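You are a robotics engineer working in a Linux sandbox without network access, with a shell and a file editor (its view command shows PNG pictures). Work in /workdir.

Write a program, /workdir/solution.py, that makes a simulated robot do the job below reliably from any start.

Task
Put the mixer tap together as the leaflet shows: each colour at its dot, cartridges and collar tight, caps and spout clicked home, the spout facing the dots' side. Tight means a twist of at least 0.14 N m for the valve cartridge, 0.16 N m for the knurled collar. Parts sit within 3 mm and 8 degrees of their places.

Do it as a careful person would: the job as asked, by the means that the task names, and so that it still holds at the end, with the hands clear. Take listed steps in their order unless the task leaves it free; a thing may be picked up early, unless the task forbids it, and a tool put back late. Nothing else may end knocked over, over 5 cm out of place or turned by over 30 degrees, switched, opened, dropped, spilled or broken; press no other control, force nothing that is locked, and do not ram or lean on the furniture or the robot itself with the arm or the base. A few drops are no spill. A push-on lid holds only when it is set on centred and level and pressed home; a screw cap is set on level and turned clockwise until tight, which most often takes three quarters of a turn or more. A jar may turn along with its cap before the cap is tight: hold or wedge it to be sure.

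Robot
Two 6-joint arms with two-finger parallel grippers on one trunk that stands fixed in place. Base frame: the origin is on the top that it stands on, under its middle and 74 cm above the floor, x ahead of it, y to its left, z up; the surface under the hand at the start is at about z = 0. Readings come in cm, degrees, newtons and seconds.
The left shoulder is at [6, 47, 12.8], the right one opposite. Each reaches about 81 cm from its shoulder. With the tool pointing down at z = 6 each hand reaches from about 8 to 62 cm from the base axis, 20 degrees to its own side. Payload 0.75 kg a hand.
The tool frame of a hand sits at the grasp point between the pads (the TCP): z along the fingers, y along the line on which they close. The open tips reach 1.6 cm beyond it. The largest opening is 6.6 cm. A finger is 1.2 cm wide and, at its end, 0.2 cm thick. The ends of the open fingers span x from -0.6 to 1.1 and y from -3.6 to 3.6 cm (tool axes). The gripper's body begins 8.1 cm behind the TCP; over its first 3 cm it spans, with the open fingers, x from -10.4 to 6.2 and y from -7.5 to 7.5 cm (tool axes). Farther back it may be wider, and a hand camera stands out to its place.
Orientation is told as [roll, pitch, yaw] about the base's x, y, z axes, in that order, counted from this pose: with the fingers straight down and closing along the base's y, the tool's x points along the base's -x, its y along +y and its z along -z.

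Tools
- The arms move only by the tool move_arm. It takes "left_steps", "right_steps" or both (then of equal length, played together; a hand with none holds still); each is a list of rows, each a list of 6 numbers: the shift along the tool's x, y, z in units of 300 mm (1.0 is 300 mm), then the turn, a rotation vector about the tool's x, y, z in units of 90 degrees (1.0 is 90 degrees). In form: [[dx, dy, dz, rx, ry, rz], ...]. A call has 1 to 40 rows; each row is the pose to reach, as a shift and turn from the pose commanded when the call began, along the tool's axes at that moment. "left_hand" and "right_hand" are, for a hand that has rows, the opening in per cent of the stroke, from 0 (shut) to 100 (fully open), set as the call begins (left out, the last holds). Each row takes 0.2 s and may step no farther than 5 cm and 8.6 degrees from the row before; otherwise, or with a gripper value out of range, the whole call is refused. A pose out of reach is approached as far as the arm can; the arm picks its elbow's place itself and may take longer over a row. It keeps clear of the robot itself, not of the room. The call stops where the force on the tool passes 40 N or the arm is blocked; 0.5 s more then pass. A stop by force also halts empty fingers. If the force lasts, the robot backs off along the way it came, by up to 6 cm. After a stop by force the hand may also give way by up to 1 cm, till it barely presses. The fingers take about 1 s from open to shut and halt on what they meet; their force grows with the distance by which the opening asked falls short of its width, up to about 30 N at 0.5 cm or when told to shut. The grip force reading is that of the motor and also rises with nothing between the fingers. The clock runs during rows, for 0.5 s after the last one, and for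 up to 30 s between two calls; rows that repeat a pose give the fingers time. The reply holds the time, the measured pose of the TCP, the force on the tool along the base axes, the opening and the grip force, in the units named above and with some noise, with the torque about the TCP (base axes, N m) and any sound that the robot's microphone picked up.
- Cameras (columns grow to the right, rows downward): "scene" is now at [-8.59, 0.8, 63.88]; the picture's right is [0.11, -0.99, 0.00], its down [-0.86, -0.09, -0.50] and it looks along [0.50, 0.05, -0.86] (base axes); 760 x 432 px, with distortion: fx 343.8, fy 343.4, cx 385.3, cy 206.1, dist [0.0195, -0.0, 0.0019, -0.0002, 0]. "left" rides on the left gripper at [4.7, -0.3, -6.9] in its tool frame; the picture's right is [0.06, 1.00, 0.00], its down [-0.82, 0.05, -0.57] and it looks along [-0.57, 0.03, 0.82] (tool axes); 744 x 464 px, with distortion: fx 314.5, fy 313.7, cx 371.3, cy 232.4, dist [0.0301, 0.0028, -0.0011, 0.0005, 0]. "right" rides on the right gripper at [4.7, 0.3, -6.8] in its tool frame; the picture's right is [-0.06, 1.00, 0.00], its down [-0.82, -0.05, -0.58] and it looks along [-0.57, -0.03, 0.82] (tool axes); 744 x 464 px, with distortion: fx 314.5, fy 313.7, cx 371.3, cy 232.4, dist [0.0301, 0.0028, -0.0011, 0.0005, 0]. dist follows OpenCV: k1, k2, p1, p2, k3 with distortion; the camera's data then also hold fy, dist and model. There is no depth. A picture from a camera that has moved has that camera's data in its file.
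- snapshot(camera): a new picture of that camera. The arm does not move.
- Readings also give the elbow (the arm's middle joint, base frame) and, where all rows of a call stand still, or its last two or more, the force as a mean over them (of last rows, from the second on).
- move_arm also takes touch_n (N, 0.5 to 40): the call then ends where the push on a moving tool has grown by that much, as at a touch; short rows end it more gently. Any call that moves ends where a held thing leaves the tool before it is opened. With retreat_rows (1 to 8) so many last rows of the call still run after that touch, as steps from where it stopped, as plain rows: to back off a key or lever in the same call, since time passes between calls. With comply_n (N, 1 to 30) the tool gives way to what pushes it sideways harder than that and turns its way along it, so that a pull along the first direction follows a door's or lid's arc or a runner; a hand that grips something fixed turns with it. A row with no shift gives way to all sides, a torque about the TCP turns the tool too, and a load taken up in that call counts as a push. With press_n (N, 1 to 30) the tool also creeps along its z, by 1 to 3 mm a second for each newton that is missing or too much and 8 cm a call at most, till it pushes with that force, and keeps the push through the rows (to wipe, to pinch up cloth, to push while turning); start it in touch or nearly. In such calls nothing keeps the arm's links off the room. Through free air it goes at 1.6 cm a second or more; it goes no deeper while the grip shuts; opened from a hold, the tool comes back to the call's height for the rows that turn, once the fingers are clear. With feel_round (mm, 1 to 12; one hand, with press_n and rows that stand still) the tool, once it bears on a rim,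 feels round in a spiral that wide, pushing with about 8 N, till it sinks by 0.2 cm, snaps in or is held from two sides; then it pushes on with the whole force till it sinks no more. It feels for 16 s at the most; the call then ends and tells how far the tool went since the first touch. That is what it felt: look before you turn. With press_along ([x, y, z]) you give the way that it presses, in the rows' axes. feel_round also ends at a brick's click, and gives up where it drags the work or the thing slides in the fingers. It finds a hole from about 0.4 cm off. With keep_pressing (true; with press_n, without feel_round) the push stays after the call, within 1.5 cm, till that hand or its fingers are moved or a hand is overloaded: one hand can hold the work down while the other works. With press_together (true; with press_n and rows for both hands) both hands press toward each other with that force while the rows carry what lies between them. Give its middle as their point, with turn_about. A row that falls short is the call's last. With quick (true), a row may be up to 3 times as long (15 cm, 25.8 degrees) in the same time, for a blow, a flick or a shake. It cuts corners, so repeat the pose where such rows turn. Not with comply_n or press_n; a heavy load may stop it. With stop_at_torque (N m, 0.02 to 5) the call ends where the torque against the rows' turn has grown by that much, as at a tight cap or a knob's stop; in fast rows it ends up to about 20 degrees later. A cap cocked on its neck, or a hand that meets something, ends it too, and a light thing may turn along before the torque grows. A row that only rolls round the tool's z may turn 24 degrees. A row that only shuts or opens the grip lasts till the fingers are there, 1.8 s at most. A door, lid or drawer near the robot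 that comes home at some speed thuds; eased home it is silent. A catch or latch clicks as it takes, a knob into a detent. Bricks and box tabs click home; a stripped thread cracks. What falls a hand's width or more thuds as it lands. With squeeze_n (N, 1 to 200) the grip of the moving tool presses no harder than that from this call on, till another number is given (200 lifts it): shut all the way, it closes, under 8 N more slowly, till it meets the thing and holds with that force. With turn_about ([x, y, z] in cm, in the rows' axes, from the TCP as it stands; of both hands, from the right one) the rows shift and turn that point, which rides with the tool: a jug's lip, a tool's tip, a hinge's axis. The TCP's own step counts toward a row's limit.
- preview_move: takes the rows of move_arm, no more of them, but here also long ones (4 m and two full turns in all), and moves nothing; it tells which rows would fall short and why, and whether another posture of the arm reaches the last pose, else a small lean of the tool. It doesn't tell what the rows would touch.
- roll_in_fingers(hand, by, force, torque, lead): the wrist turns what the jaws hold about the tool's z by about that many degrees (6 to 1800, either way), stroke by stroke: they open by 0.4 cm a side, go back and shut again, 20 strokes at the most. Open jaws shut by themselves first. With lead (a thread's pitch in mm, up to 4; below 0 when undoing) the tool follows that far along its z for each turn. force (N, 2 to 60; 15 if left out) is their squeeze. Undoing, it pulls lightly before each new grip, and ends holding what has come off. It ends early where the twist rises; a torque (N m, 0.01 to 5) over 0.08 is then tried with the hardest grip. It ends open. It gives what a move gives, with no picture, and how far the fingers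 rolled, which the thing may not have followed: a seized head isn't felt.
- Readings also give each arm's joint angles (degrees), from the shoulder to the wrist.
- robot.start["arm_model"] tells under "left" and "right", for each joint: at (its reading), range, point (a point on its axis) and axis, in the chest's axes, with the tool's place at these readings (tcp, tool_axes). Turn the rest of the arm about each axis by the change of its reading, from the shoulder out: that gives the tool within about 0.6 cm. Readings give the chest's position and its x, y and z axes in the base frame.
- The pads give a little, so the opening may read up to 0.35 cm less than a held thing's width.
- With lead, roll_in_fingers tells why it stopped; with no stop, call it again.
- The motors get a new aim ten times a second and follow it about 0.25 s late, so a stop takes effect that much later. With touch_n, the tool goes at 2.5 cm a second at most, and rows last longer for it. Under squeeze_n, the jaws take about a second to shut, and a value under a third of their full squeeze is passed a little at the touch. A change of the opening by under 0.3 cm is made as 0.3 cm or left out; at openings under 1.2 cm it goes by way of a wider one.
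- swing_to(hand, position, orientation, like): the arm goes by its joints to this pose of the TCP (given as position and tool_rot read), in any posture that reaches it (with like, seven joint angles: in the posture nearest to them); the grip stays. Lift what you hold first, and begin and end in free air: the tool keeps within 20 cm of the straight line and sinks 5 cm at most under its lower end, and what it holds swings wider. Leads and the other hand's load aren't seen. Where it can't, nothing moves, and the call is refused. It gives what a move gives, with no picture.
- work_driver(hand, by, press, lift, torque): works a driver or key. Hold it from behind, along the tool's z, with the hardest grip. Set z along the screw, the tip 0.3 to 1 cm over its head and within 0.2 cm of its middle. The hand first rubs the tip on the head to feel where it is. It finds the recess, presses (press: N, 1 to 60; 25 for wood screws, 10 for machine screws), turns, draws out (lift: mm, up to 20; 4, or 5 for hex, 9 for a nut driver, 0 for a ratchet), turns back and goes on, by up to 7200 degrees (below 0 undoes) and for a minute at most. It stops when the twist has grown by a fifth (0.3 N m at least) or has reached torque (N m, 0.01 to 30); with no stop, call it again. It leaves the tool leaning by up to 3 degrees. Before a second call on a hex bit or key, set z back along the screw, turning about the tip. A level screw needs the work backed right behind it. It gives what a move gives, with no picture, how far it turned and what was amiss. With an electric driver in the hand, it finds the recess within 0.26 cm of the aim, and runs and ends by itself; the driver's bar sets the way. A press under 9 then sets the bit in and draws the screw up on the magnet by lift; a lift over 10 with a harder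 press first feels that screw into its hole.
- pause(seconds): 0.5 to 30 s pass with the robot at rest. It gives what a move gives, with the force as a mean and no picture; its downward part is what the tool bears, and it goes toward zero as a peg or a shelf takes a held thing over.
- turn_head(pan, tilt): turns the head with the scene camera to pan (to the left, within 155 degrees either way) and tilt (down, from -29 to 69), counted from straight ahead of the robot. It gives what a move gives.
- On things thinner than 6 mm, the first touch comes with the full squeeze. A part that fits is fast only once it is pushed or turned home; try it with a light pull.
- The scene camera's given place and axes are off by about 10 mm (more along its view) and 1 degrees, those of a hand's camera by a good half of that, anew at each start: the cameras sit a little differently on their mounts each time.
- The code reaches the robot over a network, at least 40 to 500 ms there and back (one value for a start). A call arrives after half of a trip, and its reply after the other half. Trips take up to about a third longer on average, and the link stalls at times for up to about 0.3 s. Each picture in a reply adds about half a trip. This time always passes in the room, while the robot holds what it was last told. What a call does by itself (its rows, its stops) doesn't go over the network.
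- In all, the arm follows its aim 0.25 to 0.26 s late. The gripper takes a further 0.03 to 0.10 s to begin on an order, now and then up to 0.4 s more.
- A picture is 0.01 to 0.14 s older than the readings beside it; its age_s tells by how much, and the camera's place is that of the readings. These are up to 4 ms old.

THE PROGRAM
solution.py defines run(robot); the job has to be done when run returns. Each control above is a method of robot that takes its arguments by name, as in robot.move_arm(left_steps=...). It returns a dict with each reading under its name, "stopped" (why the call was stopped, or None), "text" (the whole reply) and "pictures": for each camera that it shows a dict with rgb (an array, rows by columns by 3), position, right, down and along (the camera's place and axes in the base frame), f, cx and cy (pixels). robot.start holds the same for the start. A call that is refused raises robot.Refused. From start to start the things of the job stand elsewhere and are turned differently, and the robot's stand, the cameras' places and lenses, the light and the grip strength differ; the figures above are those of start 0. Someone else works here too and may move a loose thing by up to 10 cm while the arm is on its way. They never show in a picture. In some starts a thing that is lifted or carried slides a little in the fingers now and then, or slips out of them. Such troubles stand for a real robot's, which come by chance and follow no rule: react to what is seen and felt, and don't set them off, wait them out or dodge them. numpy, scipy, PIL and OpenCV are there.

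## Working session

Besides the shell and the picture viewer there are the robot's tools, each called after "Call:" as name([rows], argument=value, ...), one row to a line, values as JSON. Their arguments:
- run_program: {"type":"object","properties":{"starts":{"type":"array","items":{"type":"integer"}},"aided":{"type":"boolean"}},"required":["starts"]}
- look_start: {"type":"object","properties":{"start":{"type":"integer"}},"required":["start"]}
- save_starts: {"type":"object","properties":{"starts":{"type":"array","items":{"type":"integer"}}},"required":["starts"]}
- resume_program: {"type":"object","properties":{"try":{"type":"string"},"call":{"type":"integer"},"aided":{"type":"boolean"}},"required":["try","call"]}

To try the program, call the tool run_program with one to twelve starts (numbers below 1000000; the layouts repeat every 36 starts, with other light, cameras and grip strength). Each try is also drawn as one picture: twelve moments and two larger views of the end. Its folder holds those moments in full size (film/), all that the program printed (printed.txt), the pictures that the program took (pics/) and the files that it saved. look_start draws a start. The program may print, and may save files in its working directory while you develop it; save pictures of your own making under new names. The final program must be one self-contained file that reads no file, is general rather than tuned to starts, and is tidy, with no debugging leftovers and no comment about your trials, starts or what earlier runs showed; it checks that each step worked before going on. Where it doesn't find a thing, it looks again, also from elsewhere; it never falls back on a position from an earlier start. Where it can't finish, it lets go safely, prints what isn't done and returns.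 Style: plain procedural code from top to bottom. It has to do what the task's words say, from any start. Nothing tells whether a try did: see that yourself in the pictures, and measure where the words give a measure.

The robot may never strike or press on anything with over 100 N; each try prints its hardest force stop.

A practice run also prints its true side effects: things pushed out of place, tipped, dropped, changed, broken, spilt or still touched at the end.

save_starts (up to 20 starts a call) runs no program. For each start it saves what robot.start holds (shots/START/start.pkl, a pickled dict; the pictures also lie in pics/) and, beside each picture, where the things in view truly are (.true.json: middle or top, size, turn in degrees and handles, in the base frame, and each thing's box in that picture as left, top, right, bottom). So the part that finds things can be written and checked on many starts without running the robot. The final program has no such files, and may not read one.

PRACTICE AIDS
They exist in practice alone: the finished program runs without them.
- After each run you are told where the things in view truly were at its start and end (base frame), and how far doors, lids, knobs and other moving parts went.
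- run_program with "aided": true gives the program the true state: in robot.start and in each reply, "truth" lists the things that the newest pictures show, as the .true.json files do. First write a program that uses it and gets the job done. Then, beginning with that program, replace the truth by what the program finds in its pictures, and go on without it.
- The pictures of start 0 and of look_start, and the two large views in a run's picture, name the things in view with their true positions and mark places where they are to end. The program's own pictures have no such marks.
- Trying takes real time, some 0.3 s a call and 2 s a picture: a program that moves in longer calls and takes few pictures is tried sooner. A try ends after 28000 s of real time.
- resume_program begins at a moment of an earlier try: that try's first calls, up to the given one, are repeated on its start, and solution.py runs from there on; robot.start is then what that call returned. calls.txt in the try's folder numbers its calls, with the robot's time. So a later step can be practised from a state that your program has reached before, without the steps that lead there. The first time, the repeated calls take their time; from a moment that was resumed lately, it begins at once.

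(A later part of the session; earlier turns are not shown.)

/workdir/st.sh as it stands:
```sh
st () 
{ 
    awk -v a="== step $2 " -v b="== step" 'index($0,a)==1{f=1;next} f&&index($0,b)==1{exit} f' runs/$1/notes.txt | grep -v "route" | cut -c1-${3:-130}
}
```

Call:
run_program(starts=[127,129,136,128,137,138,139,144,145,146,147,149])

```text
start 127: the program ran to its end; ended at 3008 s after 1431 calls; force stops 0; side effects: none; picture: runs/061_start127/film.png
truly, at the start (base frame, cm): seat seal middle [47.3, 14.5, 0.4], turned 126.0 degrees; base ring middle [11.7, 11.5, 0.4], turned -43.0 degrees; valve shroud middle [19.5, 10.6, 1.7], turned 170.0 degrees; cross handle middle [13.2, 0.1, 0.8], turned -138.0 degrees; seat seal middle [48.1, 1.5, 0.4], turned 31.0 degrees; base ring middle [22.0, -1.1, 0.4], turned 124.0 degrees; valve shroud middle [44.5, -8.7, 1.7], turned 139.0 degrees; cross handle middle [28.3, -38.3, 0.8], turned -159.0 degrees; flow strainer middle [63.6, 28.4, 0.4], turned -91.0 degrees; spout bush middle [28.7, -24.0, 0.7], turned 90.0 degrees; spout seal middle [46.7, -2.7, 0.4], turned -175.0 degrees; valve cartridge middle [39.7, 23.0, 1.4], turned 55.0 degrees; index cap middle [31.1, -14.1, 0.6], turned 72.0 degrees; valve cartridge middle [40.8, 32.4, 1.4], turned 63.0 degrees; index cap middle [22.5, 19.2, 0.6], turned 39.0 degrees; knurled collar middle [30.2, 40.8, 0.9], turned 55.0 degrees
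truly, at the end (base frame, cm): base ring middle [34.5, 10.4, 4.8], turned -89.0 degrees; valve shroud middle [34.5, 10.5, 6.9], turned -178.0 degrees; cross handle middle [34.5, 10.5, 9.4], turned 90.0 degrees; base ring middle [34.5, -4.6, 4.8], turned 121.0 degrees; valve shroud middle [34.5, -4.6, 6.9], turned 149.0 degrees; cross handle middle [34.5, -4.5, 9.4], turned -180.0 degrees; index cap middle [34.5, 10.5, 10.9], turned 132.0 degrees; index cap middle [34.5, -4.5, 10.9], turned 39.0 degrees; knurled collar middle [34.5, 3.0, 7.1], turned -10.0 degrees; tap spout middle [30.4, 3.2, 13.2], turned -92.0 degrees

start 129: the program ran to its end; ended at 2126 s after 1261 calls; force stops 0; side effects: none; picture: runs/061_start129/film.png
truly, at the start (base frame, cm): seat seal middle [9.4, 18.4, 0.4], turned -100.0 degrees; base ring middle [25.1, 35.7, 0.4], turned 78.0 degrees; valve shroud middle [17.6, 65.7, 1.7], turned -79.0 degrees; cross handle middle [15.5, 26.5, 0.8], turned 149.0 degrees; seat seal middle [19.4, -0.4, 0.4], turned 14.0 degrees; base ring middle [14.4, 11.2, 0.4], turned 29.0 degrees; valve shroud middle [10.5, -3.6, 1.7], turned 92.0 degrees; cross handle middle [43.4, 11.3, 0.8], turned -112.0 degrees; flow strainer middle [24.3, 22.6, 0.4], turned -102.0 degrees; spout bush middle [22.8, -13.5, 0.7], turned -95.0 degrees; spout seal middle [49.2, 34.4, 0.4], turned -154.0 degrees; valve cartridge middle [40.0, 35.1, 1.4], turned -95.0 degrees; index cap middle [28.8, -3.0, 0.6], turned -54.0 degrees; valve cartridge middle [36.1, 43.1, 2.9], turned -70.0 degrees; index cap middle [21.1, 50.6, 0.6], turned 116.0 degrees; knurled collar middle [28.4, 45.4, 0.9], turned 149.0 degrees
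truly, at the end (base frame, cm): base ring middle [34.6, 30.4, 4.8], turned 32.0 degrees; valve shroud middle [34.5, 30.4, 6.9], turned -79.0 degrees; cross handle middle [34.4, 30.5, 9.4], turned 180.0 degrees; base ring middle [34.6, 15.4, 4.8], turned -30.0 degrees; valve shroud middle [34.5, 15.5, 6.9], turned 75.0 degrees; cross handle middle [34.5, 15.5, 9.4], turned -90.0 degrees; index cap middle [34.5, 30.5, 10.9], turned -38.0 degrees; index cap middle [34.5, 15.5, 10.9], turned 58.0 degrees; knurled collar middle [34.5, 23.0, 7.1], turned 104.0 degrees; tap spout middle [30.4, 23.0, 13.2], turned -90.0 degrees; mixer tap leaflet middle [62.5, 26.6, 13.3], turned -90.0 degrees

start 136: the program ran to its end; ended at 2417 s after 1321 calls; force stops 0; side effects: none; picture: runs/061_start136/film.png
truly, at the start (base frame, cm): seat seal middle [6.3, -5.9, 0.4], turned 73.0 degrees; base ring middle [23.9, 48.6, 0.4], turned -94.0 degrees; valve shroud middle [10.2, 0.4, 1.7], turned 64.0 degrees; cross handle middle [21.3, 37.5, 0.8], turned 24.0 degrees; seat seal middle [47.5, -20.3, 0.4], turned -175.0 degrees; base ring middle [27.6, -17.6, 0.4], turned -49.0 degrees; valve shroud middle [18.2, 5.9, 1.7], turned -32.0 degrees; cross handle middle [39.8, -6.7, 0.8], turned -126.0 degrees; flow strainer middle [15.5, 22.3, 0.4], turned 152.0 degrees; spout bush middle [29.0, -39.2, 0.7], turned 49.0 degrees; spout seal middle [31.2, 44.1, 0.4], turned 103.0 degrees; valve cartridge middle [39.5, 7.6, 1.4], turned -29.0 degrees; index cap middle [17.9, -2.4, 0.6], turned 52.0 degrees; valve cartridge middle [35.7, 31.5, 1.4], turned -108.0 degrees; index cap middle [0.2, 13.4, 0.6], turned 56.0 degrees; knurled collar middle [29.4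, 33.5, 0.9], turned 78.0 degrees
truly, at the end (base frame, cm): base ring middle [29.5, 15.6, 4.8], turned -109.0 degrees; valve shroud middle [29.5, 0.4, 6.9], turned 143.0 degrees; cross handle middle [29.5, 15.6, 9.4], turned -19.0 degrees; base ring middle [29.6, 0.6, 4.8], turned -62.0 degrees; valve shroud middle [29.5, 15.4, 6.9], turned -76.0 degrees; cross handle middle [29.5, 0.5, 9.4], turned 93.0 degrees; index cap middle [29.5, 15.5, 10.9], turned 142.0 degrees; index cap middle [29.5, 0.5, 10.9], turned 102.0 degrees; knurled collar middle [29.5, 8.0, 7.1], turned 4.0 degrees; tap spout middle [25.4, 8.0, 13.2], turned -90.0 degrees

start 128: the program ran to its end; ended at 2260 s after 1269 calls; force stops 0; side effects: none; picture: runs/061_start128/film.png
truly, at the start (base frame, cm): seat seal middle [23.0, 10.0, 0.4], turned -101.0 degrees; base ring middle [33.4, 47.7, 0.4], turned -11.0 degrees; valve shroud middle [47.0, 15.2, 1.7], turned -31.0 degrees; cross handle middle [37.5, 27.4, 0.8], turned 87.0 degrees; seat seal middle [49.3, -8.9, 0.4], turned 173.0 degrees; base ring middle [23.7, -12.6, 0.4], turned -56.0 degrees; valve shroud middle [37.2, -23.8, 1.7], turned 151.0 degrees; cross handle middle [17.8, -4.0, 0.8], turned -162.0 degrees; flow strainer middle [13.3, 22.7, 0.4], turned 85.0 degrees; spout bush middle [49.6, -16.0, 0.7], turned -153.0 degrees; spout seal middle [47.6, 8.7, 0.4], turned 28.0 degrees; valve cartridge middle [48.8, 33.4, 1.4], turned -115.0 degrees; index cap middle [9.2, -18.9, 0.6], turned 125.0 degrees; valve cartridge middle [54.4, 40.4, 1.4], turned 146.0 degrees; index cap middle [21.2, 21.2, 0.6], turned 7.0 degrees; knurled collar middle [33.2, 35.7, 0.9], turned -110.0 degrees
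truly, at the end (base frame, cm): base ring middle [34.4, 15.5, 4.8], turned -58.0 degrees; valve shroud middle [34.5, 15.5, 6.9], turned -44.0 degrees; cross handle middle [34.5, 15.5, 9.4], turned 90.0 degrees; base ring middle [34.6, 0.6, 4.8], turned -66.0 degrees; valve shroud middle [34.5, 0.4, 6.9], turned -130.0 degrees; cross handle middle [34.5, 0.5, 9.4], turned 90.0 degrees; index cap middle [34.5, 15.5, 10.9], turned 103.0 degrees; index cap middle [34.5, 0.5, 10.9], turned 28.0 degrees; knurled collar middle [34.5, 8.0, 7.1], turned 162.0 degrees; tap spout middle [30.4, 8.2, 13.2], turned -92.0 degrees

start 137: the program ran to its end; ended at 2507 s after 1234 calls; force stops 0; side effects: none; picture: runs/061_start137/film.png
truly, at the start (base frame, cm): seat seal middle [17.4, 10.2, 0.4], turned -82.0 degrees; base ring middle [11.0, 29.9, 0.4], turned -163.0 degrees; valve shroud middle [47.1, -3.3, 1.7], turned -42.0 degrees; cross handle middle [28.6, 25.4, 0.8], turned -51.0 degrees; seat seal middle [23.3, -6.2, 0.4], turned 68.0 degrees; base ring middle [24.7, 1.2, 0.4], turned -108.0 degrees; valve shroud middle [52.3, -26.4, 1.7], turned 167.0 degrees; cross handle middle [30.3, -23.2, 0.8], turned -69.0 degrees; flow strainer middle [20.4, 24.3, 0.4], turned 136.0 degrees; spout bush middle [44.2, -10.5, 0.7], turned -150.0 degrees; spout seal middle [43.8, 9.3, 0.4], turned -173.0 degrees; valve cartridge middle [49.5, 19.4, 1.4], turned -20.0 degrees; index cap middle [26.9, -16.4, 0.6], turned -2.0 degrees; valve cartridge middle [48.5, 34.6, 1.4], turned -112.0 degrees; index cap middle [24.3, 14.6, 0.6], turned -174.0 degrees; knurled collar middle [29.9, 34.5, 0.9], turned -151.0 degrees
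truly, at the end (base frame, cm): base ring middle [34.5, 10.5, 4.8], turned -157.0 degrees; valve shroud middle [34.5, 10.5, 6.9], turned 21.0 degrees; cross handle middle [34.6, 10.5, 9.4], turned -91.0 degrees; base ring middle [34.5, -4.5, 4.8], turned -78.0 degrees; valve shroud middle [34.4, -4.5, 6.9], turned -100.0 degrees; cross handle middle [34.5, -4.5, 9.4], turned -90.0 degrees; spout seal middle [34.4, 3.1, 7.2], turned 106.0 degrees; index cap middle [34.5, 10.5, 10.9], turned 41.0 degrees; index cap middle [34.5, -4.5, 10.9], turned 180.0 degrees; knurled collar middle [29.9, 34.5, 0.9], turned -151.0 degrees; tap spout middle [45.0, -23.5, 7.7], turned 0.0 degrees
Not done: spout seal at the middle boss; collar at the middle boss; spout at the middle boss

start 138: the program ran to its end; ended at 2378 s after 1283 calls; force stops 0; side effects: none; picture: runs/061_start138/film.png
truly, at the start (base frame, cm): seat seal middle [18.1, 26.0, 0.4], turned 0.0 degrees; base ring middle [22.8, 12.8, 0.4], turned -163.0 degrees; valve shroud middle [15.1, 9.3, 1.7], turned 76.0 degrees; cross handle middle [22.5, 49.5, 0.8], turned 69.0 degrees; seat seal middle [42.9, 16.0, 0.4], turned -97.0 degrees; base ring middle [15.7, -22.9, 0.4], turned 134.0 degrees; valve shroud middle [27.8, -31.6, 1.7], turned -66.0 degrees; cross handle middle [29.1, -16.5, 0.8], turned 102.0 degrees; flow strainer middle [31.9, 20.4, 0.4], turned 4.0 degrees; spout bush middle [21.5, -0.2, 0.7], turned 39.0 degrees; spout seal middle [47.7, -5.5, 0.4], turned 129.0 degrees; valve cartridge middle [55.2, 29.5, 1.4], turned 168.0 degrees; index cap middle [37.0, -17.9, 0.6], turned 117.0 degrees; valve cartridge middle [54.7, 37.0, 1.4], turned -150.0 degrees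; index cap middle [21.7, 23.9, 0.6], turned 171.0 degrees; knurled collar middle [32.8, 42.9, 0.9], turned -15.0 degrees
truly, at the end (base frame, cm): base ring middle [34.6, 10.5, 4.8], turned -150.0 degrees; valve shroud middle [34.5, 10.4, 6.9], turned 41.0 degrees; cross handle middle [34.5, 10.5, 9.4], turned 0.0 degrees; base ring middle [34.4, -4.6, 4.8], turned 120.0 degrees; valve shroud middle [34.5, -4.6, 6.9], turned -52.0 degrees; cross handle middle [34.5, -4.5, 9.4], turned -180.0 degrees; index cap middle [34.5, 10.5, 10.9], turned -169.0 degrees; index cap middle [34.5, -4.5, 11.0], turned 95.0 degrees; knurled collar middle [34.5, 3.0, 7.1], turned -75.0 degrees; tap spout middle [30.4, 3.1, 13.2], turned -92.0 degrees

start 139: the program ran to its end; ended at 643 s after 308 calls; force stops 0; side effects: mixer valve0 is still touched; picture: runs/061_start139/film.png
truly, at the start (base frame, cm): seat seal middle [44.4, 39.9, 0.4], turned 88.0 degrees; base ring middle [14.3, 13.4, 0.4], turned -162.0 degrees; valve shroud middle [22.0, 15.3, 1.7], turned 15.0 degrees; cross handle middle [37.2, 20.8, 0.8], turned -151.0 degrees; seat seal middle [24.2, -10.6, 0.4], turned 112.0 degrees; base ring middle [26.4, -31.8, 0.4], turned 148.0 degrees; valve shroud middle [14.7, 1.1, 1.7], turned -109.0 degrees; cross handle middle [28.4, -22.4, 0.8], turned -83.0 degrees; flow strainer middle [28.2, 29.1, 0.4], turned -43.0 degrees; spout bush middle [12.2, -14.8, 0.7], turned -109.0 degrees; spout seal middle [43.3, -7.0, 0.4], turned 6.0 degrees; valve cartridge middle [48.9, 28.7, 1.4], turned 76.0 degrees; index cap middle [34.9, -20.1, 0.6], turned -96.0 degrees; valve cartridge middle [53.9, 32.0, 1.4], turned -62.0 degrees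; index cap middle [18.3, 23.2, 0.6], turned 48.0 degrees; knurled collar middle [36.2, 29.8, 0.9], turned 118.0 degrees
truly, at the end (base frame, cm): seat seal middle [34.6, 5.5, 4.8], turned 60.0 degrees; base ring middle [14.3, 13.4, 0.4], turned -162.0 degrees; valve shroud middle [22.0, 15.3, 1.7], turned 15.0 degrees; cross handle middle [37.2, 20.8, 0.8], turned -151.0 degrees; base ring middle [26.4, -31.8, 0.4], turned 148.0 degrees; valve shroud middle [14.7, 1.1, 1.7], turned -109.0 degrees; cross handle middle [28.4, -22.4, 0.8], turned -83.0 degrees; flow strainer middle [28.2, 29.1, 0.4], turned -43.0 degrees; spout bush middle [12.2, -14.8, 0.7], turned -109.0 degrees; spout seal middle [43.3, -7.0, 0.4], turned 6.0 degrees; valve cartridge middle [29.2, 43.9, 20.5], turned -19.0 degrees; index cap middle [34.9, -20.1, 0.6], turned -96.0 degrees; valve cartridge middle [53.9, 32.0, 1.4], turned -62.0 degrees; index cap middle [18.3, 23.2, 0.6], turned 48.0 degrees; knurled collar middle [36.2, 29.8, 0.9], turned 118.0 degrees; tap spout middle [45.0, -28.5, 7.7], turned 0.0 degrees
Not done: red cartridge at the red boss; blue cartridge at the blue boss; base ring at the red boss; base ring at the blue boss; shroud at the red boss; shroud at the blue boss; handle at the red boss; handle at the blue boss; red cap at the red boss; blue cap at the blue boss; strainer at the middle boss; bush at the middle boss; spout seal at the middle boss; collar at the middle boss; spout at the middle boss

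start 144: the program ran to its end; ended at 2227 s after 1274 calls; force stops 0; side effects: none; picture: runs/061_start144/film.png
truly, at the start (base frame, cm): seat seal middle [18.2, 21.3, 0.4], turned 157.0 degrees; base ring middle [33.0, 22.3, 0.4], turned 90.0 degrees; valve shroud middle [44.1, -3.8, 1.7], turned -103.0 degrees; cross handle middle [23.8, 29.4, 0.8], turned 92.0 degrees; seat seal middle [26.8, -14.3, 0.4], turned -156.0 degrees; base ring middle [16.6, -35.6, 0.4], turned -62.0 degrees; valve shroud middle [13.2, -2.5, 1.7], turned 75.0 degrees; cross handle middle [11.0, -12.7, 0.8], turned 168.0 degrees; flow strainer middle [13.9, 18.3, 0.4], turned -99.0 degrees; spout bush middle [48.9, -38.8, 0.7], turned -160.0 degrees; spout seal middle [29.9, 47.1, 0.4], turned -31.0 degrees; valve cartridge middle [44.5, 16.8, 1.4], turned 87.0 degrees; index cap middle [34.5, -28.8, 0.6], turned -41.0 degrees; valve cartridge middle [52.7, 33.7, 1.4], turned -101.0 degrees; index cap middle [24.6, 4.1, 0.6], turned -70.0 degrees; knurled collar middle [31.9, 33.9, 0.9], turned -108.0 degrees
truly, at the end (base frame, cm): base ring middle [34.5, 10.4, 4.8], turned 90.0 degrees; valve shroud middle [34.5, -4.6, 6.9], turned -97.0 degrees; cross handle middle [34.5, 10.5, 9.4], turned 92.0 degrees; base ring middle [34.5, -4.5, 4.8], turned -61.0 degrees; valve shroud middle [34.5, 10.5, 6.9], turned 62.0 degrees; cross handle middle [34.5, -4.5, 9.4], turned -90.0 degrees; index cap middle [34.5, 10.5, 10.9], turned 64.0 degrees; index cap middle [34.5, -4.5, 10.9], turned -116.0 degrees; knurled collar middle [34.5, 3.0, 7.1], turned -122.0 degrees; tap spout middle [30.4, 3.1, 13.2], turned -91.0 degrees

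start 145: the program ran to its end; ended at 1659 s after 908 calls; force stops 0; side effects: none; picture: runs/061_start145/film.png
truly, at the start (base frame, cm): seat seal middle [13.8, 26.6, 0.4], turned 27.0 degrees; base ring middle [26.1, 37.1, 0.4], turned 127.0 degrees; valve shroud middle [7.6, 10.5, 1.7], turned 115.0 degrees; cross handle middle [26.0, 29.2, 0.8], turned 90.0 degrees; seat seal middle [17.5, -23.0, 0.4], turned 62.0 degrees; base ring middle [17.2, -1.9, 0.4], turned 167.0 degrees; valve shroud middle [40.2, -17.2, 1.7], turned -117.0 degrees; cross handle middle [49.8, -29.3, 0.8], turned 85.0 degrees; flow strainer middle [38.0, 36.8, 0.4], turned 150.0 degrees; spout bush middle [39.8, -41.7, 0.7], turned 63.0 degrees; spout seal middle [33.2, 28.8, 0.4], turned -150.0 degrees; valve cartridge middle [39.9, 9.8, 1.4], turned 63.0 degrees; index cap middle [21.9, -12.0, 0.6], turned -13.0 degrees; valve cartridge middle [34.5, 18.4, 1.4], turned -78.0 degrees; index cap middle [17.1, 5.8, 0.6], turned 148.0 degrees; knurled collar middle [23.8, 16.8, 0.9], turned -22.0 degrees
truly, at the end (base frame, cm): base ring middle [29.6, 5.5, 4.8], turned 121.0 degrees; valve shroud middle [29.5, 5.5, 6.9], turned 52.0 degrees; cross handle middle [29.5, 5.5, 9.4], turned 89.0 degrees; base ring middle [29.5, -9.4, 4.8], turned -149.0 degrees; valve shroud middle [29.6, -9.5, 6.9], turned -150.0 degrees; cross handle middle [29.0, -9.5, 11.2], turned 4.0 degrees; flow strainer middle [38.0, 36.8, 0.4], turned 150.0 degrees; spout bush middle [39.8, -41.7, 0.7], turned 63.0 degrees; spout seal middle [33.2, 28.8, 0.4], turned -150.0 degrees; index cap middle [21.9, -12.0, 0.6], turned -13.0 degrees; index cap middle [17.1, 5.8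, 0.6], turned 148.0 degrees; knurled collar middle [23.8, 16.8, 0.9], turned -22.0 degrees; tap spout middle [40.0, -28.5, 7.7], turned 0.0 degrees
Not done: handle at the blue boss; red cap at the red boss; blue cap at the blue boss; strainer at the middle boss; bush at the middle boss; spout seal at the middle boss; collar at the middle boss; spout at the middle boss

start 146: the program ran to its end; ended at 2373 s after 1272 calls; force stops 0; side effects: none; picture: runs/061_start146/film.png
truly, at the start (base frame, cm): seat seal middle [25.8, 6.0, 0.4], turned -113.0 degrees; base ring middle [21.3, 14.2, 0.4], turned -25.0 degrees; valve shroud middle [14.6, 32.4, 1.7], turned 8.0 degrees; cross handle middle [37.3, 48.8, 0.8], turned -95.0 degrees; seat seal middle [21.9, -1.6, 0.4], turned 43.0 degrees; base ring middle [11.8, 4.9, 0.4], turned -149.0 degrees; valve shroud middle [49.4, -7.3, 1.7], turned 20.0 degrees; cross handle middle [26.9, -15.9, 0.8], turned -41.0 degrees; flow strainer middle [20.0, 21.3, 0.4], turned -161.0 degrees; spout bush middle [26.4, -2.9, 0.7], turned 4.0 degrees; spout seal middle [38.3, 28.6, 0.4], turned 12.0 degrees; valve cartridge middle [49.1, 28.8, 1.4], turned -108.0 degrees; index cap middle [14.2, -8.9, 0.6], turned 90.0 degrees; valve cartridge middle [55.0, 41.0, 1.4], turned 22.0 degrees; index cap middle [31.4, 21.9, 0.6], turned -12.0 degrees; knurled collar middle [24.3, 30.5, 0.9], turned 114.0 degrees
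truly, at the end (base frame, cm): base ring middle [34.5, 10.5, 4.8], turned -4.0 degrees; valve shroud middle [34.5, 10.5, 6.9], turned 20.0 degrees; cross handle middle [34.5, 10.5, 9.4], turned -90.0 degrees; base ring middle [34.6, -4.5, 4.8], turned -90.0 degrees; valve shroud middle [34.5, -4.6, 6.9], turned 23.0 degrees; cross handle middle [34.5, -4.5, 9.4], turned -90.0 degrees; index cap middle [34.5, 10.5, 10.9], turned 75.0 degrees; index cap middle [34.5, -4.5, 10.9], turned -72.0 degrees; knurled collar middle [34.5, 3.0, 7.1], turned 59.0 degrees; tap spout middle [30.4, 3.1, 13.2], turned -92.0 degrees

start 147: the program ran to its end; ended at 2370 s after 1362 calls; force stops 0; side effects: none; picture: runs/061_start147/film.png
truly, at the start (base frame, cm): seat seal middle [17.6, 12.7, 0.4], turned -127.0 degrees; base ring middle [8.1, 30.8, 0.4], turned 179.0 degrees; valve shroud middle [54.3, 33.6, 1.7], turned 74.0 degrees; cross handle middle [22.3, 20.5, 0.8], turned 82.0 degrees; seat seal middle [15.8, 19.1, 0.4], turned -2.0 degrees; base ring middle [21.2, -30.9, 0.4], turned 109.0 degrees; valve shroud middle [1.4, -25.5, 1.7], turned 16.0 degrees; cross handle middle [35.9, -14.6, 0.8], turned 136.0 degrees; flow strainer middle [43.8, -9.3, 0.4], turned -63.0 degrees; spout bush middle [37.4, -27.0, 0.7], turned 8.0 degrees; spout seal middle [26.6, 33.4, 0.4], turned 107.0 degrees; valve cartridge middle [48.5, 21.5, 1.4], turned -65.0 degrees; index cap middle [18.2, -18.0, 0.6], turned -5.0 degrees; valve cartridge middle [39.3, 40.9, 1.4], turned 72.0 degrees; index cap middle [43.9, 15.8, 0.6], turned -150.0 degrees; knurled collar middle [31.2, 27.1, 0.9], turned -69.0 degrees
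truly, at the end (base frame, cm): base ring middle [34.5, 10.4, 4.8], turned 180.0 degrees; valve shroud middle [34.5, 10.6, 6.9], turned 46.0 degrees; cross handle middle [34.5, 10.5, 9.4], turned 90.0 degrees; base ring middle [34.5, -4.5, 4.8], turned 111.0 degrees; valve shroud middle [34.6, -4.5, 6.9], turned 81.0 degrees; cross handle middle [34.5, -4.5, 9.4], turned -180.0 degrees; spout seal middle [34.4, 2.9, 7.0], turned 90.0 degrees; index cap middle [34.5, 10.5, 10.9], turned 8.0 degrees; index cap middle [34.5, -4.5, 10.9], turned -179.0 degrees; knurled collar middle [34.5, 3.0, 7.1], turned -119.0 degrees; tap spout middle [44.8, -23.5, 7.8], turned -3.0 degrees
Not done: spout at the middle boss

start 149: the program ran to its end; ended at 2386 s after 1325 calls; force stops 0; side effects: none; picture: runs/061_start149/film.png
truly, at the start (base frame, cm): seat seal middle [19.8, 19.5, 0.4], turned -52.0 degrees; base ring middle [59.1, 43.0, 0.4], turned 168.0 degrees; valve shroud middle [27.0, 30.3, 1.7], turned -124.0 degrees; cross handle middle [22.1, 39.1, 0.8], turned 90.0 degrees; seat seal middle [28.1, -22.4, 0.4], turned -39.0 degrees; base ring middle [11.9, 11.2, 0.4], turned -154.0 degrees; valve shroud middle [36.2, -28.3, 1.7], turned -160.0 degrees; cross handle middle [35.6, -6.6, 0.8], turned 110.0 degrees; flow strainer middle [32.8, 48.0, 0.4], turned 64.0 degrees; spout bush middle [6.1, -24.7, 0.7], turned -25.0 degrees; spout seal middle [47.0, 4.2, 0.4], turned -62.0 degrees; valve cartridge middle [49.4, 31.9, 1.4], turned -65.0 degrees; index cap middle [40.6, -14.0, 0.6], turned 130.0 degrees; valve cartridge middle [39.9, 59.6, 1.4], turned 106.0 degrees; index cap middle [35.7, 30.3, 0.6], turned -11.0 degrees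; knurled collar middle [47.9, 52.1, 0.9], turned 119.0 degrees
truly, at the end (base frame, cm): base ring middle [34.6, 20.5, 4.8], turned 61.0 degrees; valve shroud middle [34.6, 20.5, 6.9], turned -123.0 degrees; cross handle middle [34.5, 20.5, 9.4], turned 89.0 degrees; base ring middle [34.5, 5.5, 4.8], turned 148.0 degrees; valve shroud middle [34.5, 5.6, 6.9], turned -112.0 degrees; cross handle middle [34.5, 5.5, 9.4], turned 88.0 degrees; index cap middle [34.5, 20.5, 11.0], turned -93.0 degrees; index cap middle [34.5, 5.5, 10.9], turned 2.0 degrees; knurled collar middle [34.5, 13.0, 7.1], turned 2.0 degrees; tap spout middle [30.4, 13.1, 13.2], turned -91.0 degrees
```

```bash
cd /workdir; python3 an.py 061 | cut -c1-420; . ./st.sh; echo; echo 139; st 061_start139 2 200 | head -70; cat runs/061_start139/printed.txt | head -5 | cut -c1-300
```

```text
061_start127  17 calls 1428 cpu 219 | 3:bldge relay2 | 9:hadle pecks1,REGRIP1 | 12:stner FAILED2,ranged1,relay3 | 15:colar turned1395 | 
061_start128  17 calls 1266 cpu 191 | 1:seeal ranged1 | 2:redge relay2 | 12:stner pecks1,shift[0.3 0.  0. ] | 
061_start129  17 calls 1258 cpu 200 | 0:seeal REGRIP1 | 1:seeal FAILED1,STOP2 | 2:redge relay2,turned1230 | 3:bldge turned1215 | 6:shoud FAILED1 | 9:hadle FAILED1,REGRIP2,found again1 | 
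061_start136  17 calls 1318 cpu 204 | 2:redge relay2,turned1215 | 9:hadle FAILED1 | 11:blcap ranged1 | 14:speal FAILED1,found again1 | 15:colar turned1290 | 
061_start137  99 calls 1231 cpu 233 | 2:redge relay2 | 3:bldge STOP1,found again1,relay3 | 14:speal FAILED1,STOP1 | Not done: spout seal at the middle boss; collar at the middle boss; spout at the middle boss
061_start138  17 calls 1280 cpu 177 | 1:seeal FAILED1,found again1,relay2 | 14:speal pecks1 | 
061_start139  99 calls 305 cpu 202 | 2:redge STOP1 | e blue boss; shroud at the red boss; shroud at the blue boss; handle at the red boss; handle at the blue boss; red cap at the red boss; blue cap at the blue boss; strainer at the middle boss; bush at the middle boss; spout seal at the middle boss; collar at the middle boss; spout at the middle boss
061_start144  17 calls 1269 cpu 174 | 1:seeal FAILED1,REGRIP1,found again1 | 
061_start145  99 calls 905 cpu 169 | 0:seeal FAILED1,found again1 | 2:redge pecks1,relay2 | Not done: handle at the blue boss; red cap at the red boss; blue cap at the blue boss; strainer at the middle boss; bush at the middle boss; spout seal at the middle boss; collar at the middle boss; spout at the middle boss
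061_start146  17 calls 1269 cpu 181 | 2:redge relay2 | 3:bldge relay2,turned1305 | 
061_start147  99 calls 1359 cpu 198 | 2:redge relay2 | 3:bldge relay2 | 7:shoud pecks1 | 16:spout STOP1,NOSNAP | Not done: spout at the middle boss
061_start149  17 calls 1322 cpu 203 | 0:seeal FAILED1,found again1 | 2:redge relay2 | 3:bldge relay2 | 9:hadle REGRIP2 | 

139
red cartridge red left [48.31 25.34] cost 10.6 head -105 pitch -40 w 0.8 ('relay', array([20.4, 32.8,  0. ]))
  locate [-0.03  0.09  0.  ] 0.60
  locate [ 0.03 -0.05  0.  ] 0.59
  at [-0.04  0.02  0.11]
  shut 0.7 [-0.04  0.03  0.1 ] elbow 90
  in hand [0. 0. 0.] 0.98 w 0.7 
red cartridge red left [20.4 32.8] cost 0.0 head -45 pitch 0 w 2.7 
  locate [-0.23  0.16  0.  ] 0.62
  locate [0.01 0.02 0.  ] 0.52
  at [-0.07 -0.02  0.04]
  shut 2.58 [-0.09 -0.06  0.02] elbow 148
  square -0.02 0.70
  DROPPED red cartridge [20.09 32.81  3.13] 0.73 202
STOP left ["left joints allow a turn about the tool's z of: [170.0, -170.0]", 'stopped in row 9 (left hand): the held thing left the tool; the commanded pose is now the measured one']
Not done: red cartridge at the red boss; blue cartridge at the blue boss; base ring at the red boss; base ring at the blue boss; shroud at the red boss; shroud at the blue boss; handle at the red boss; handle at the blue boss; red cap at the red boss; blue cap at the blue boss; strainer at the middl
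```

```bash
cd /workdir && awk '/== step 2 /{f=1} f' runs/061_start139/notes.txt | cut -c1-160 | head -60; sed -n '196,232p' runs/061_start139/calls.txt | cut -c1-200; python3 lg.py 061_start139 "c>185" 18
```

```text
== step 2 calls 166 cpu 91
red cartridge red left [48.31 25.34] cost 10.6 head -105 pitch -40 w 0.8 ('relay', array([20.4, 32.8,  0. ]))
  route right 3 lack 0.0 gap 2.0 [ 9.63 22.   22.  ]
  route left 3 lack 0.0 gap 2.0 [22.08  4.95  4.95]
  locate [-0.03  0.09  0.  ] 0.60
  locate [ 0.03 -0.05  0.  ] 0.59
  at [-0.04  0.02  0.11]
  shut 0.7 [-0.04  0.03  0.1 ] elbow 90
  route left 3 lack 0.0 gap 2.0 [9.   9.   7.12]
  in hand [0. 0. 0.] 0.98 w 0.7 
red cartridge red left [20.4 32.8] cost 0.0 head -45 pitch 0 w 2.7 
  route left 3 lack 0.0 gap 2.0 [7.48 6.35 6.35]
  locate [-0.23  0.16  0.  ] 0.62
  locate [0.01 0.02 0.  ] 0.52
  at [-0.07 -0.02  0.04]
  shut 2.58 [-0.09 -0.06  0.02] elbow 148
  square -0.02 0.70
  DROPPED red cartridge [20.09 32.81  3.13] 0.73 202
STOP left ["left joints allow a turn about the tool's z of: [170.0, -170.0]", 'stopped in row 9 (left hand): the held thing left the tool; the commanded pose is
  route left 3 lack 0.0 gap -0.2 [ 4.46 20.   20.  ]
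  route left 3 lack 0.0 gap 2.0 [19.96 20.58 20.58]
  route left 3 lack 0.0 gap 2.0 [20.57 20.   20.  ]
  route left 3 lack 0.0 gap 2.0 [20.04 21.   21.  ]
  route left 3 lack 0.0 gap 2.0 [20.99 20.09 20.09]
  route left 3 lack 0.0 gap 2.0 [20.07 20.   20.  ]
  route left 3 lack 0.0 gap 2.0 [20.03 20.43 20.43]
  route left 3 lack 0.0 gap 2.0 [20.47 21.83 21.83]
  route left 3 lack 0.0 gap 2.0 [21.84 20.   20.  ]
  route left 3 lack 0.0 gap 2.0 [20.15 19.91 19.91]
  route left 3 lack 0.0 gap 2.0 [19.96 20.58 20.58]
  route left 3 lack 0.0 gap 2.0 [20.53 22.   22.  ]
  route left 3 lack 0.0 gap 2.0 [22.14 20.   20.  ]
  route left 3 lack 0.0 gap 2.0 [20.04 20.13 20.13]
  route left 3 lack 0.0 gap 2.0 [20.17 20.   20.  ]
  route left 3 lack 0.0 gap 2.0 [20.06 22.   22.  ]
  route left 3 lack 0.0 gap 2.0 [21.98 21.   21.  ]
  route left 3 lack 0.0 gap 2.0 [20.69 21.62 21.62]
  route left 3 lack 0.0 gap 2.0 [21.7  20.77 20.77]
  route left 3 lack 0.0 gap 2.0 [20.9 20.  20. ]
  route left 3 lack 0.0 gap 2.0 [19.94 22.   22.  ]
  route right 3 lack 0.0 gap 2.0 [22.04 20.   20.  ]
  route right 3 lack 0.0 gap 2.0 [20.24 20.54 20.54]
  route right 3 lack 0.0 gap 2.0 [20.57 20.   20.  ]
  route right 3 lack 0.0 gap 2.0 [20.01 20.43 20.43]
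  route right 3 lack 0.0 gap 2.0 [20.59 20.   20.  ]
  route right 3 lack 0.0 gap 2.0 [20.12 20.58 20.58]
  route right 3 lack 0.0 gap 2.0 [20.52 22.   22.  ]
  route right 3 lack 0.0 gap 2.0 [22.01 21.   21.  ]
  route right 3 lack 0.0 gap 2.0 [21.11 21.62 21.62]
  route right 3 lack 0.0 gap 2.0 [21.71 20.   20.  ]
  route right 3 lack 0.0 gap 2.0 [20.04 20.   20.  ]
  route right 3 lack 0.0 gap 2.0 [19.9  20.09 20.09]
  route right 3 lack 0.0 gap 2.0 [20.1 20.1 20.1]
== step 99 calls 305 cpu 202
  route left 3 lack 0.0 gap 2.0 [22.04 22.   22.  ]
  route right 3 lack 0.0 gap 2.0 [20.34 22.   22.  ]
196 377.8 s move_arm
197 377.9 s snapshot
198 379.9 s move_arm
199 381.6 s move_arm
200 383.0 s move_arm
201 383.1 s snapshot
202 385.8 s move_arm
203 386.7 s swing_to
204 393.3 s move_arm
205 393.5 s snapshot
206 394.6 s swing_to
207 396.9 s move_arm
208 397.1 s snapshot
209 398.2 s swing_to
210 400.5 s move_arm
211 400.6 s snapshot
212 401.7 s swing_to
213 409.6 s move_arm
214 409.7 s snapshot
215 410.8 s swing_to
216 413.6 s move_arm
217 413.7 s snapshot
218 414.8 s swing_to
219 417.5 s move_arm
220 417.7 s snapshot
221 442.8 s swing_to
222 451.8 s move_arm
223 452.6 s move_arm
224 452.8 s snapshot
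225 453.8 s swing_to
226 459.2 s move_arm
227 459.4 s snapshot
228 460.4 s swing_to
229 462.8 s move_arm
230 462.9 s snapshot
231 464.0 s swing_to
232 466.1 s move_arm
```

View /workdir/tmp/m.png

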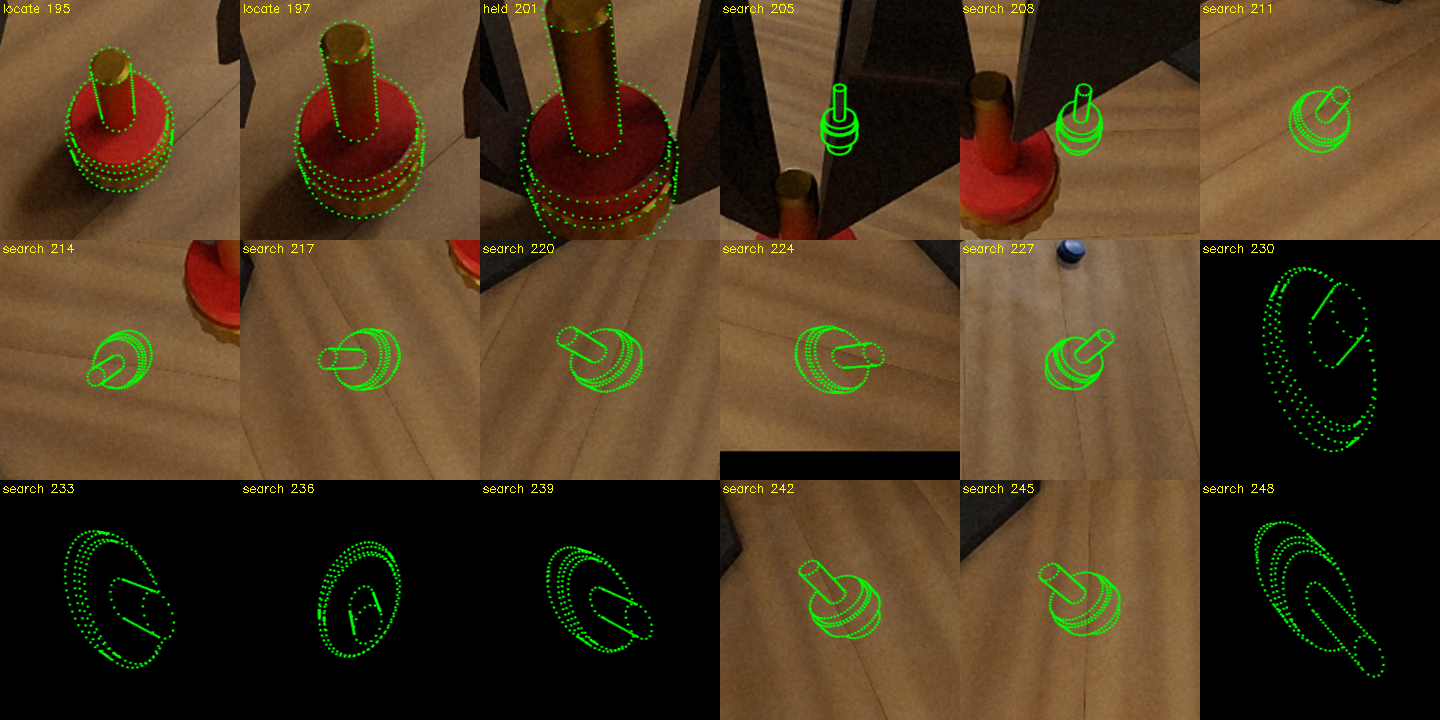

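```bash
cd /workdir && grep -h DROPPED runs/0[3-6]*/notes.txt | cut -c1-80 | awk '{print}' | tail -50; . ./st.sh; echo 137; st 061_start137 14 200 | head -60
```

```text
  DROPPED collar [38.57 35.73  3.03] 3.55 807
  DROPPED blue cartridge [39.57 -8.03 10.51] 0.0 330
  DROPPED red cartridge [28.72 28.43  6.87] 0.0 181
  DROPPED red cartridge [44.49  8.63 11.25] 0.0 231
  DROPPED shroud [16.5  15.3  13.03] 0.26 543
  DROPPED red cartridge [16.29 19.94  9.31] 0.23 193
  DROPPED red cartridge [37.15 40.02 10.8 ] 0.39 242
  DROPPED red cartridge [16.63 21.8   4.53] 0.0 290
  DROPPED shroud [ 48.97 -27.45  16.61] 0.0 773
  DROPPED shroud [ 27.5  -21.54  12.09] 0.0 818
  DROPPED spout seal [29.85 -1.91  8.04] 0.0 301
  DROPPED shroud [ 14.91 -26.28  10.73] 0.16 151
  DROPPED shroud [23.73 19.02  6.52] 0.0 147
  DROPPED spout seal [34.32  3.19  6.95] 0.0 1076
  DROPPED spout seal [39.5  -2.79  1.59] 0.0 1095
  DROPPED spout seal [24.87 -2.14  6.96] 0.4 1112
  DROPPED spout seal [34.18  2.85  7.09] 0.6 1003
  DROPPED seat seal [47.69  1.92  2.9 ] 0.0 139
  DROPPED seat seal [34.39 15.56  5.76] 0.0 163
  DROPPED seat seal [44.74 -2.21  1.58] 0.0 143
  DROPPED blue cartridge [49.05 37.95  4.25] 0.0 341
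  DROPPED spout seal [34.24  3.49 11.59] 0.0 1121
  DROPPED red cartridge [20.09 32.81  3.13] 0.73 202
  DROPPED handle [28.9  -9.17 12.36] 0.0 797
  DROPPED spout [ 45.97 -17.85   3.68] 0.0 1251
137
spout seal middle left [43.66  9.8 ] cost 0.5 head -60 pitch 0 w 2.5 
  locate [0.   0.09 0.  ] 0.78
  locate [ 0.06 -0.04  0.  ] 0.67
  at [ 0.09 -0.06  0.02]
  shut 1.03 [-0.2  -0.05 -0.39] elbow 64
  FAILED [43.78  9.64  0.84] 
spout seal middle left [43.72  9.85] cost 2.6 head 30 pitch 0 w 2.5 
  locate [-0.1   0.05  0.  ] 0.82
  locate [-0.02  0.02  0.  ] 0.81
  at [ 0.07 -0.03 -0.03]
  shut 1.4 [-0.03 -0.15 -0.21] elbow 65
  square 0.21 0.70
  DROPPED spout seal [34.24  3.49 11.59] 0.0 1121
STOP left ["left joints allow a turn about the tool's z of: [180.0, -160.0]", 'stopped in row 14 (left hand): the held thing left the tool; the commanded pose is now the measured one']
```

```bash
cd /workdir && . ./st.sh; st 061_start145 9 200 | head -20; echo 147; st 061_start147 16 200 | head -40; echo 136; st 061_start136 8 200;  st 061_start136 9 200; st 061_start136 10 200; ls runs/061_start145/film | head -20
```

```text
handle blue right [ 49.16 -29.04] cost 6.2 head 99 pitch 5 w 1.1 ('relay', array([ 25.2, -36.8,   0. ]))
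  locate [ 0.16 -0.04  0.  ] 0.33
  locate [-0.02 -0.18  0.  ] 0.38
  at [ 0.03 -0.01  0.04]
  shut 1.09 [ 0.04 -0.02  0.02] elbow 90
  in hand [0. 0. 0.] 1.17 w 1.09 
handle blue right [ 25.2 -36.8] cost 0.0 head 45 pitch 0 w 2.2 
  locate [0.13 0.51 0.  ] 0.38
  locate [0. 0. 0.] 0.38
  at [0.05 0.02 0.05]
  shut 2.24 [-0.02 -0.01 -0.02] elbow 144
  square 0.02 0.70
  DROPPED handle [28.9  -9.17 12.36] 0.0 797
147
spout middle right [ 45.64 -18.45] cost 1.2 head 94 pitch -28 w 1.8 
  locate [0.03 0.52 0.  ] 0.70
  locate [ 0.24 -0.19  0.  ] 0.72
  at [-0.06  0.05  0.06]
  shut 1.75 [-0.08  0.07  0.04] elbow 91
  DROPPED spout [ 45.97 -17.85   3.68] 0.0 1251
STOP right ["right joints allow a turn about the tool's z of: [240.0, -100.0]", 'stopped in row 8 (right hand): the held thing left the tool; the commanded pose is now the measured one']
136
handle red left [21.46 37.34] cost 0.4 head -20 pitch 10 w 2.2 
  locate [-0.05  0.    0.  ] 0.52
  locate [0.06 0.04 0.  ] 0.50
  at [-0.03  0.03  0.01]
  shut 2.11 [ 0.    0.   -0.09] elbow 144
  square 0.09 0.70
  in hand [0. 0. 0.] 1.08 w 2.07 
  down 10.45 [0. 0.] [ 0.02 -0.03 -0.02] [ 0.    0.03 -0.04] [ 1.1 -2.2 -0.2] -0.04
  down [-0.02  0.05  0.01] [-1.2  3.4 -2.4] 0.01
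  last 
  placed 
  in place 0.44 caught 0.25 [0.12 0.12 0.65] 
  askew -0.2
handle blue right [40.   -6.72] cost 3.9 head 8 pitch 0 w 2.2 
  locate [-0.09  0.07  0.  ] 0.53
  locate [-0.04  0.02  0.  ] 0.49
  FAILED [39.38 -6.08  1.12] 
handle blue right [39.87 -6.63] cost 6.6 head -172 pitch -10 w 2.2 
  locate [0.3  0.06 0.  ] 0.52
  locate [ 0.02 -0.02  0.  ] 0.44
  at [-0.32 -0.57 -0.14]
  shut 2.07 [-0.25 -0.56 -0.19] elbow 55
  square 0.19 0.68
  in hand [0. 0. 0.] 0.86 w 2.07 
  down 10.45 [0. 0.] [0.04 0.01 0.02] [-0.08  0.05  0.02] [1.7 5.  2. ] -0.15 0.02
  down [0.06 0.01 1.11] [-0.3 -0.3 11.6] 1.11
  last 
  placed 
  in place 0.43 caught 0.13 [-0.24 -0.68  0.88] 
  askew 3.7
red cap red left [18.14 -2.48] cost 1.1 head -135 pitch -10 w 1.8 
  locate [0.07 0.07 0.  ] 0.53
  locate [-0.02  0.    0.  ] 0.53
  at [ 0.11 -0.09  0.08]
  shut 1.68 [ 0.05 -0.03  0.07] elbow 80
  square -0.07 0.70
  in hand [0. 0. 0.] 0.84 w 1.68 
  down 10.47 [0. 0.] [-0.03 -0.04  0.02] [-0.01  0.05  0.  ] [-0.5  1.8 -1.7] 0.0
  last 
  placed 
  press 0.5 [ 0.12 -0.18 -0.07] [ 1.9 -3.6  8.8] [0.16 0.12 0.01]
  press 0.9 [ 0.12 -0.2  -0.09] [ 1.3 -2.5 10.6] [0.21 0.14 0.  ]
  press 1.3 [ 0.12 -0.2  -0.09] [ 1.9 -2.  13.4] [0.2  0.14 0.  ]
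   ['heard: snap'] call 868
  press 1.7 [ 0.08 -0.18 -0.22] [ 2.5 -3.9 16. ] [ 0.18  0.12 -0.03]
  placed 
00_0s.png
01_36s.png
02_101s.png
03_178s.png
04_282s.png
05_391s.png
06_600s.png
07_831s.png
08_1026s.png
09_1205s.png
10_1487s.png
11_1659s.png
```

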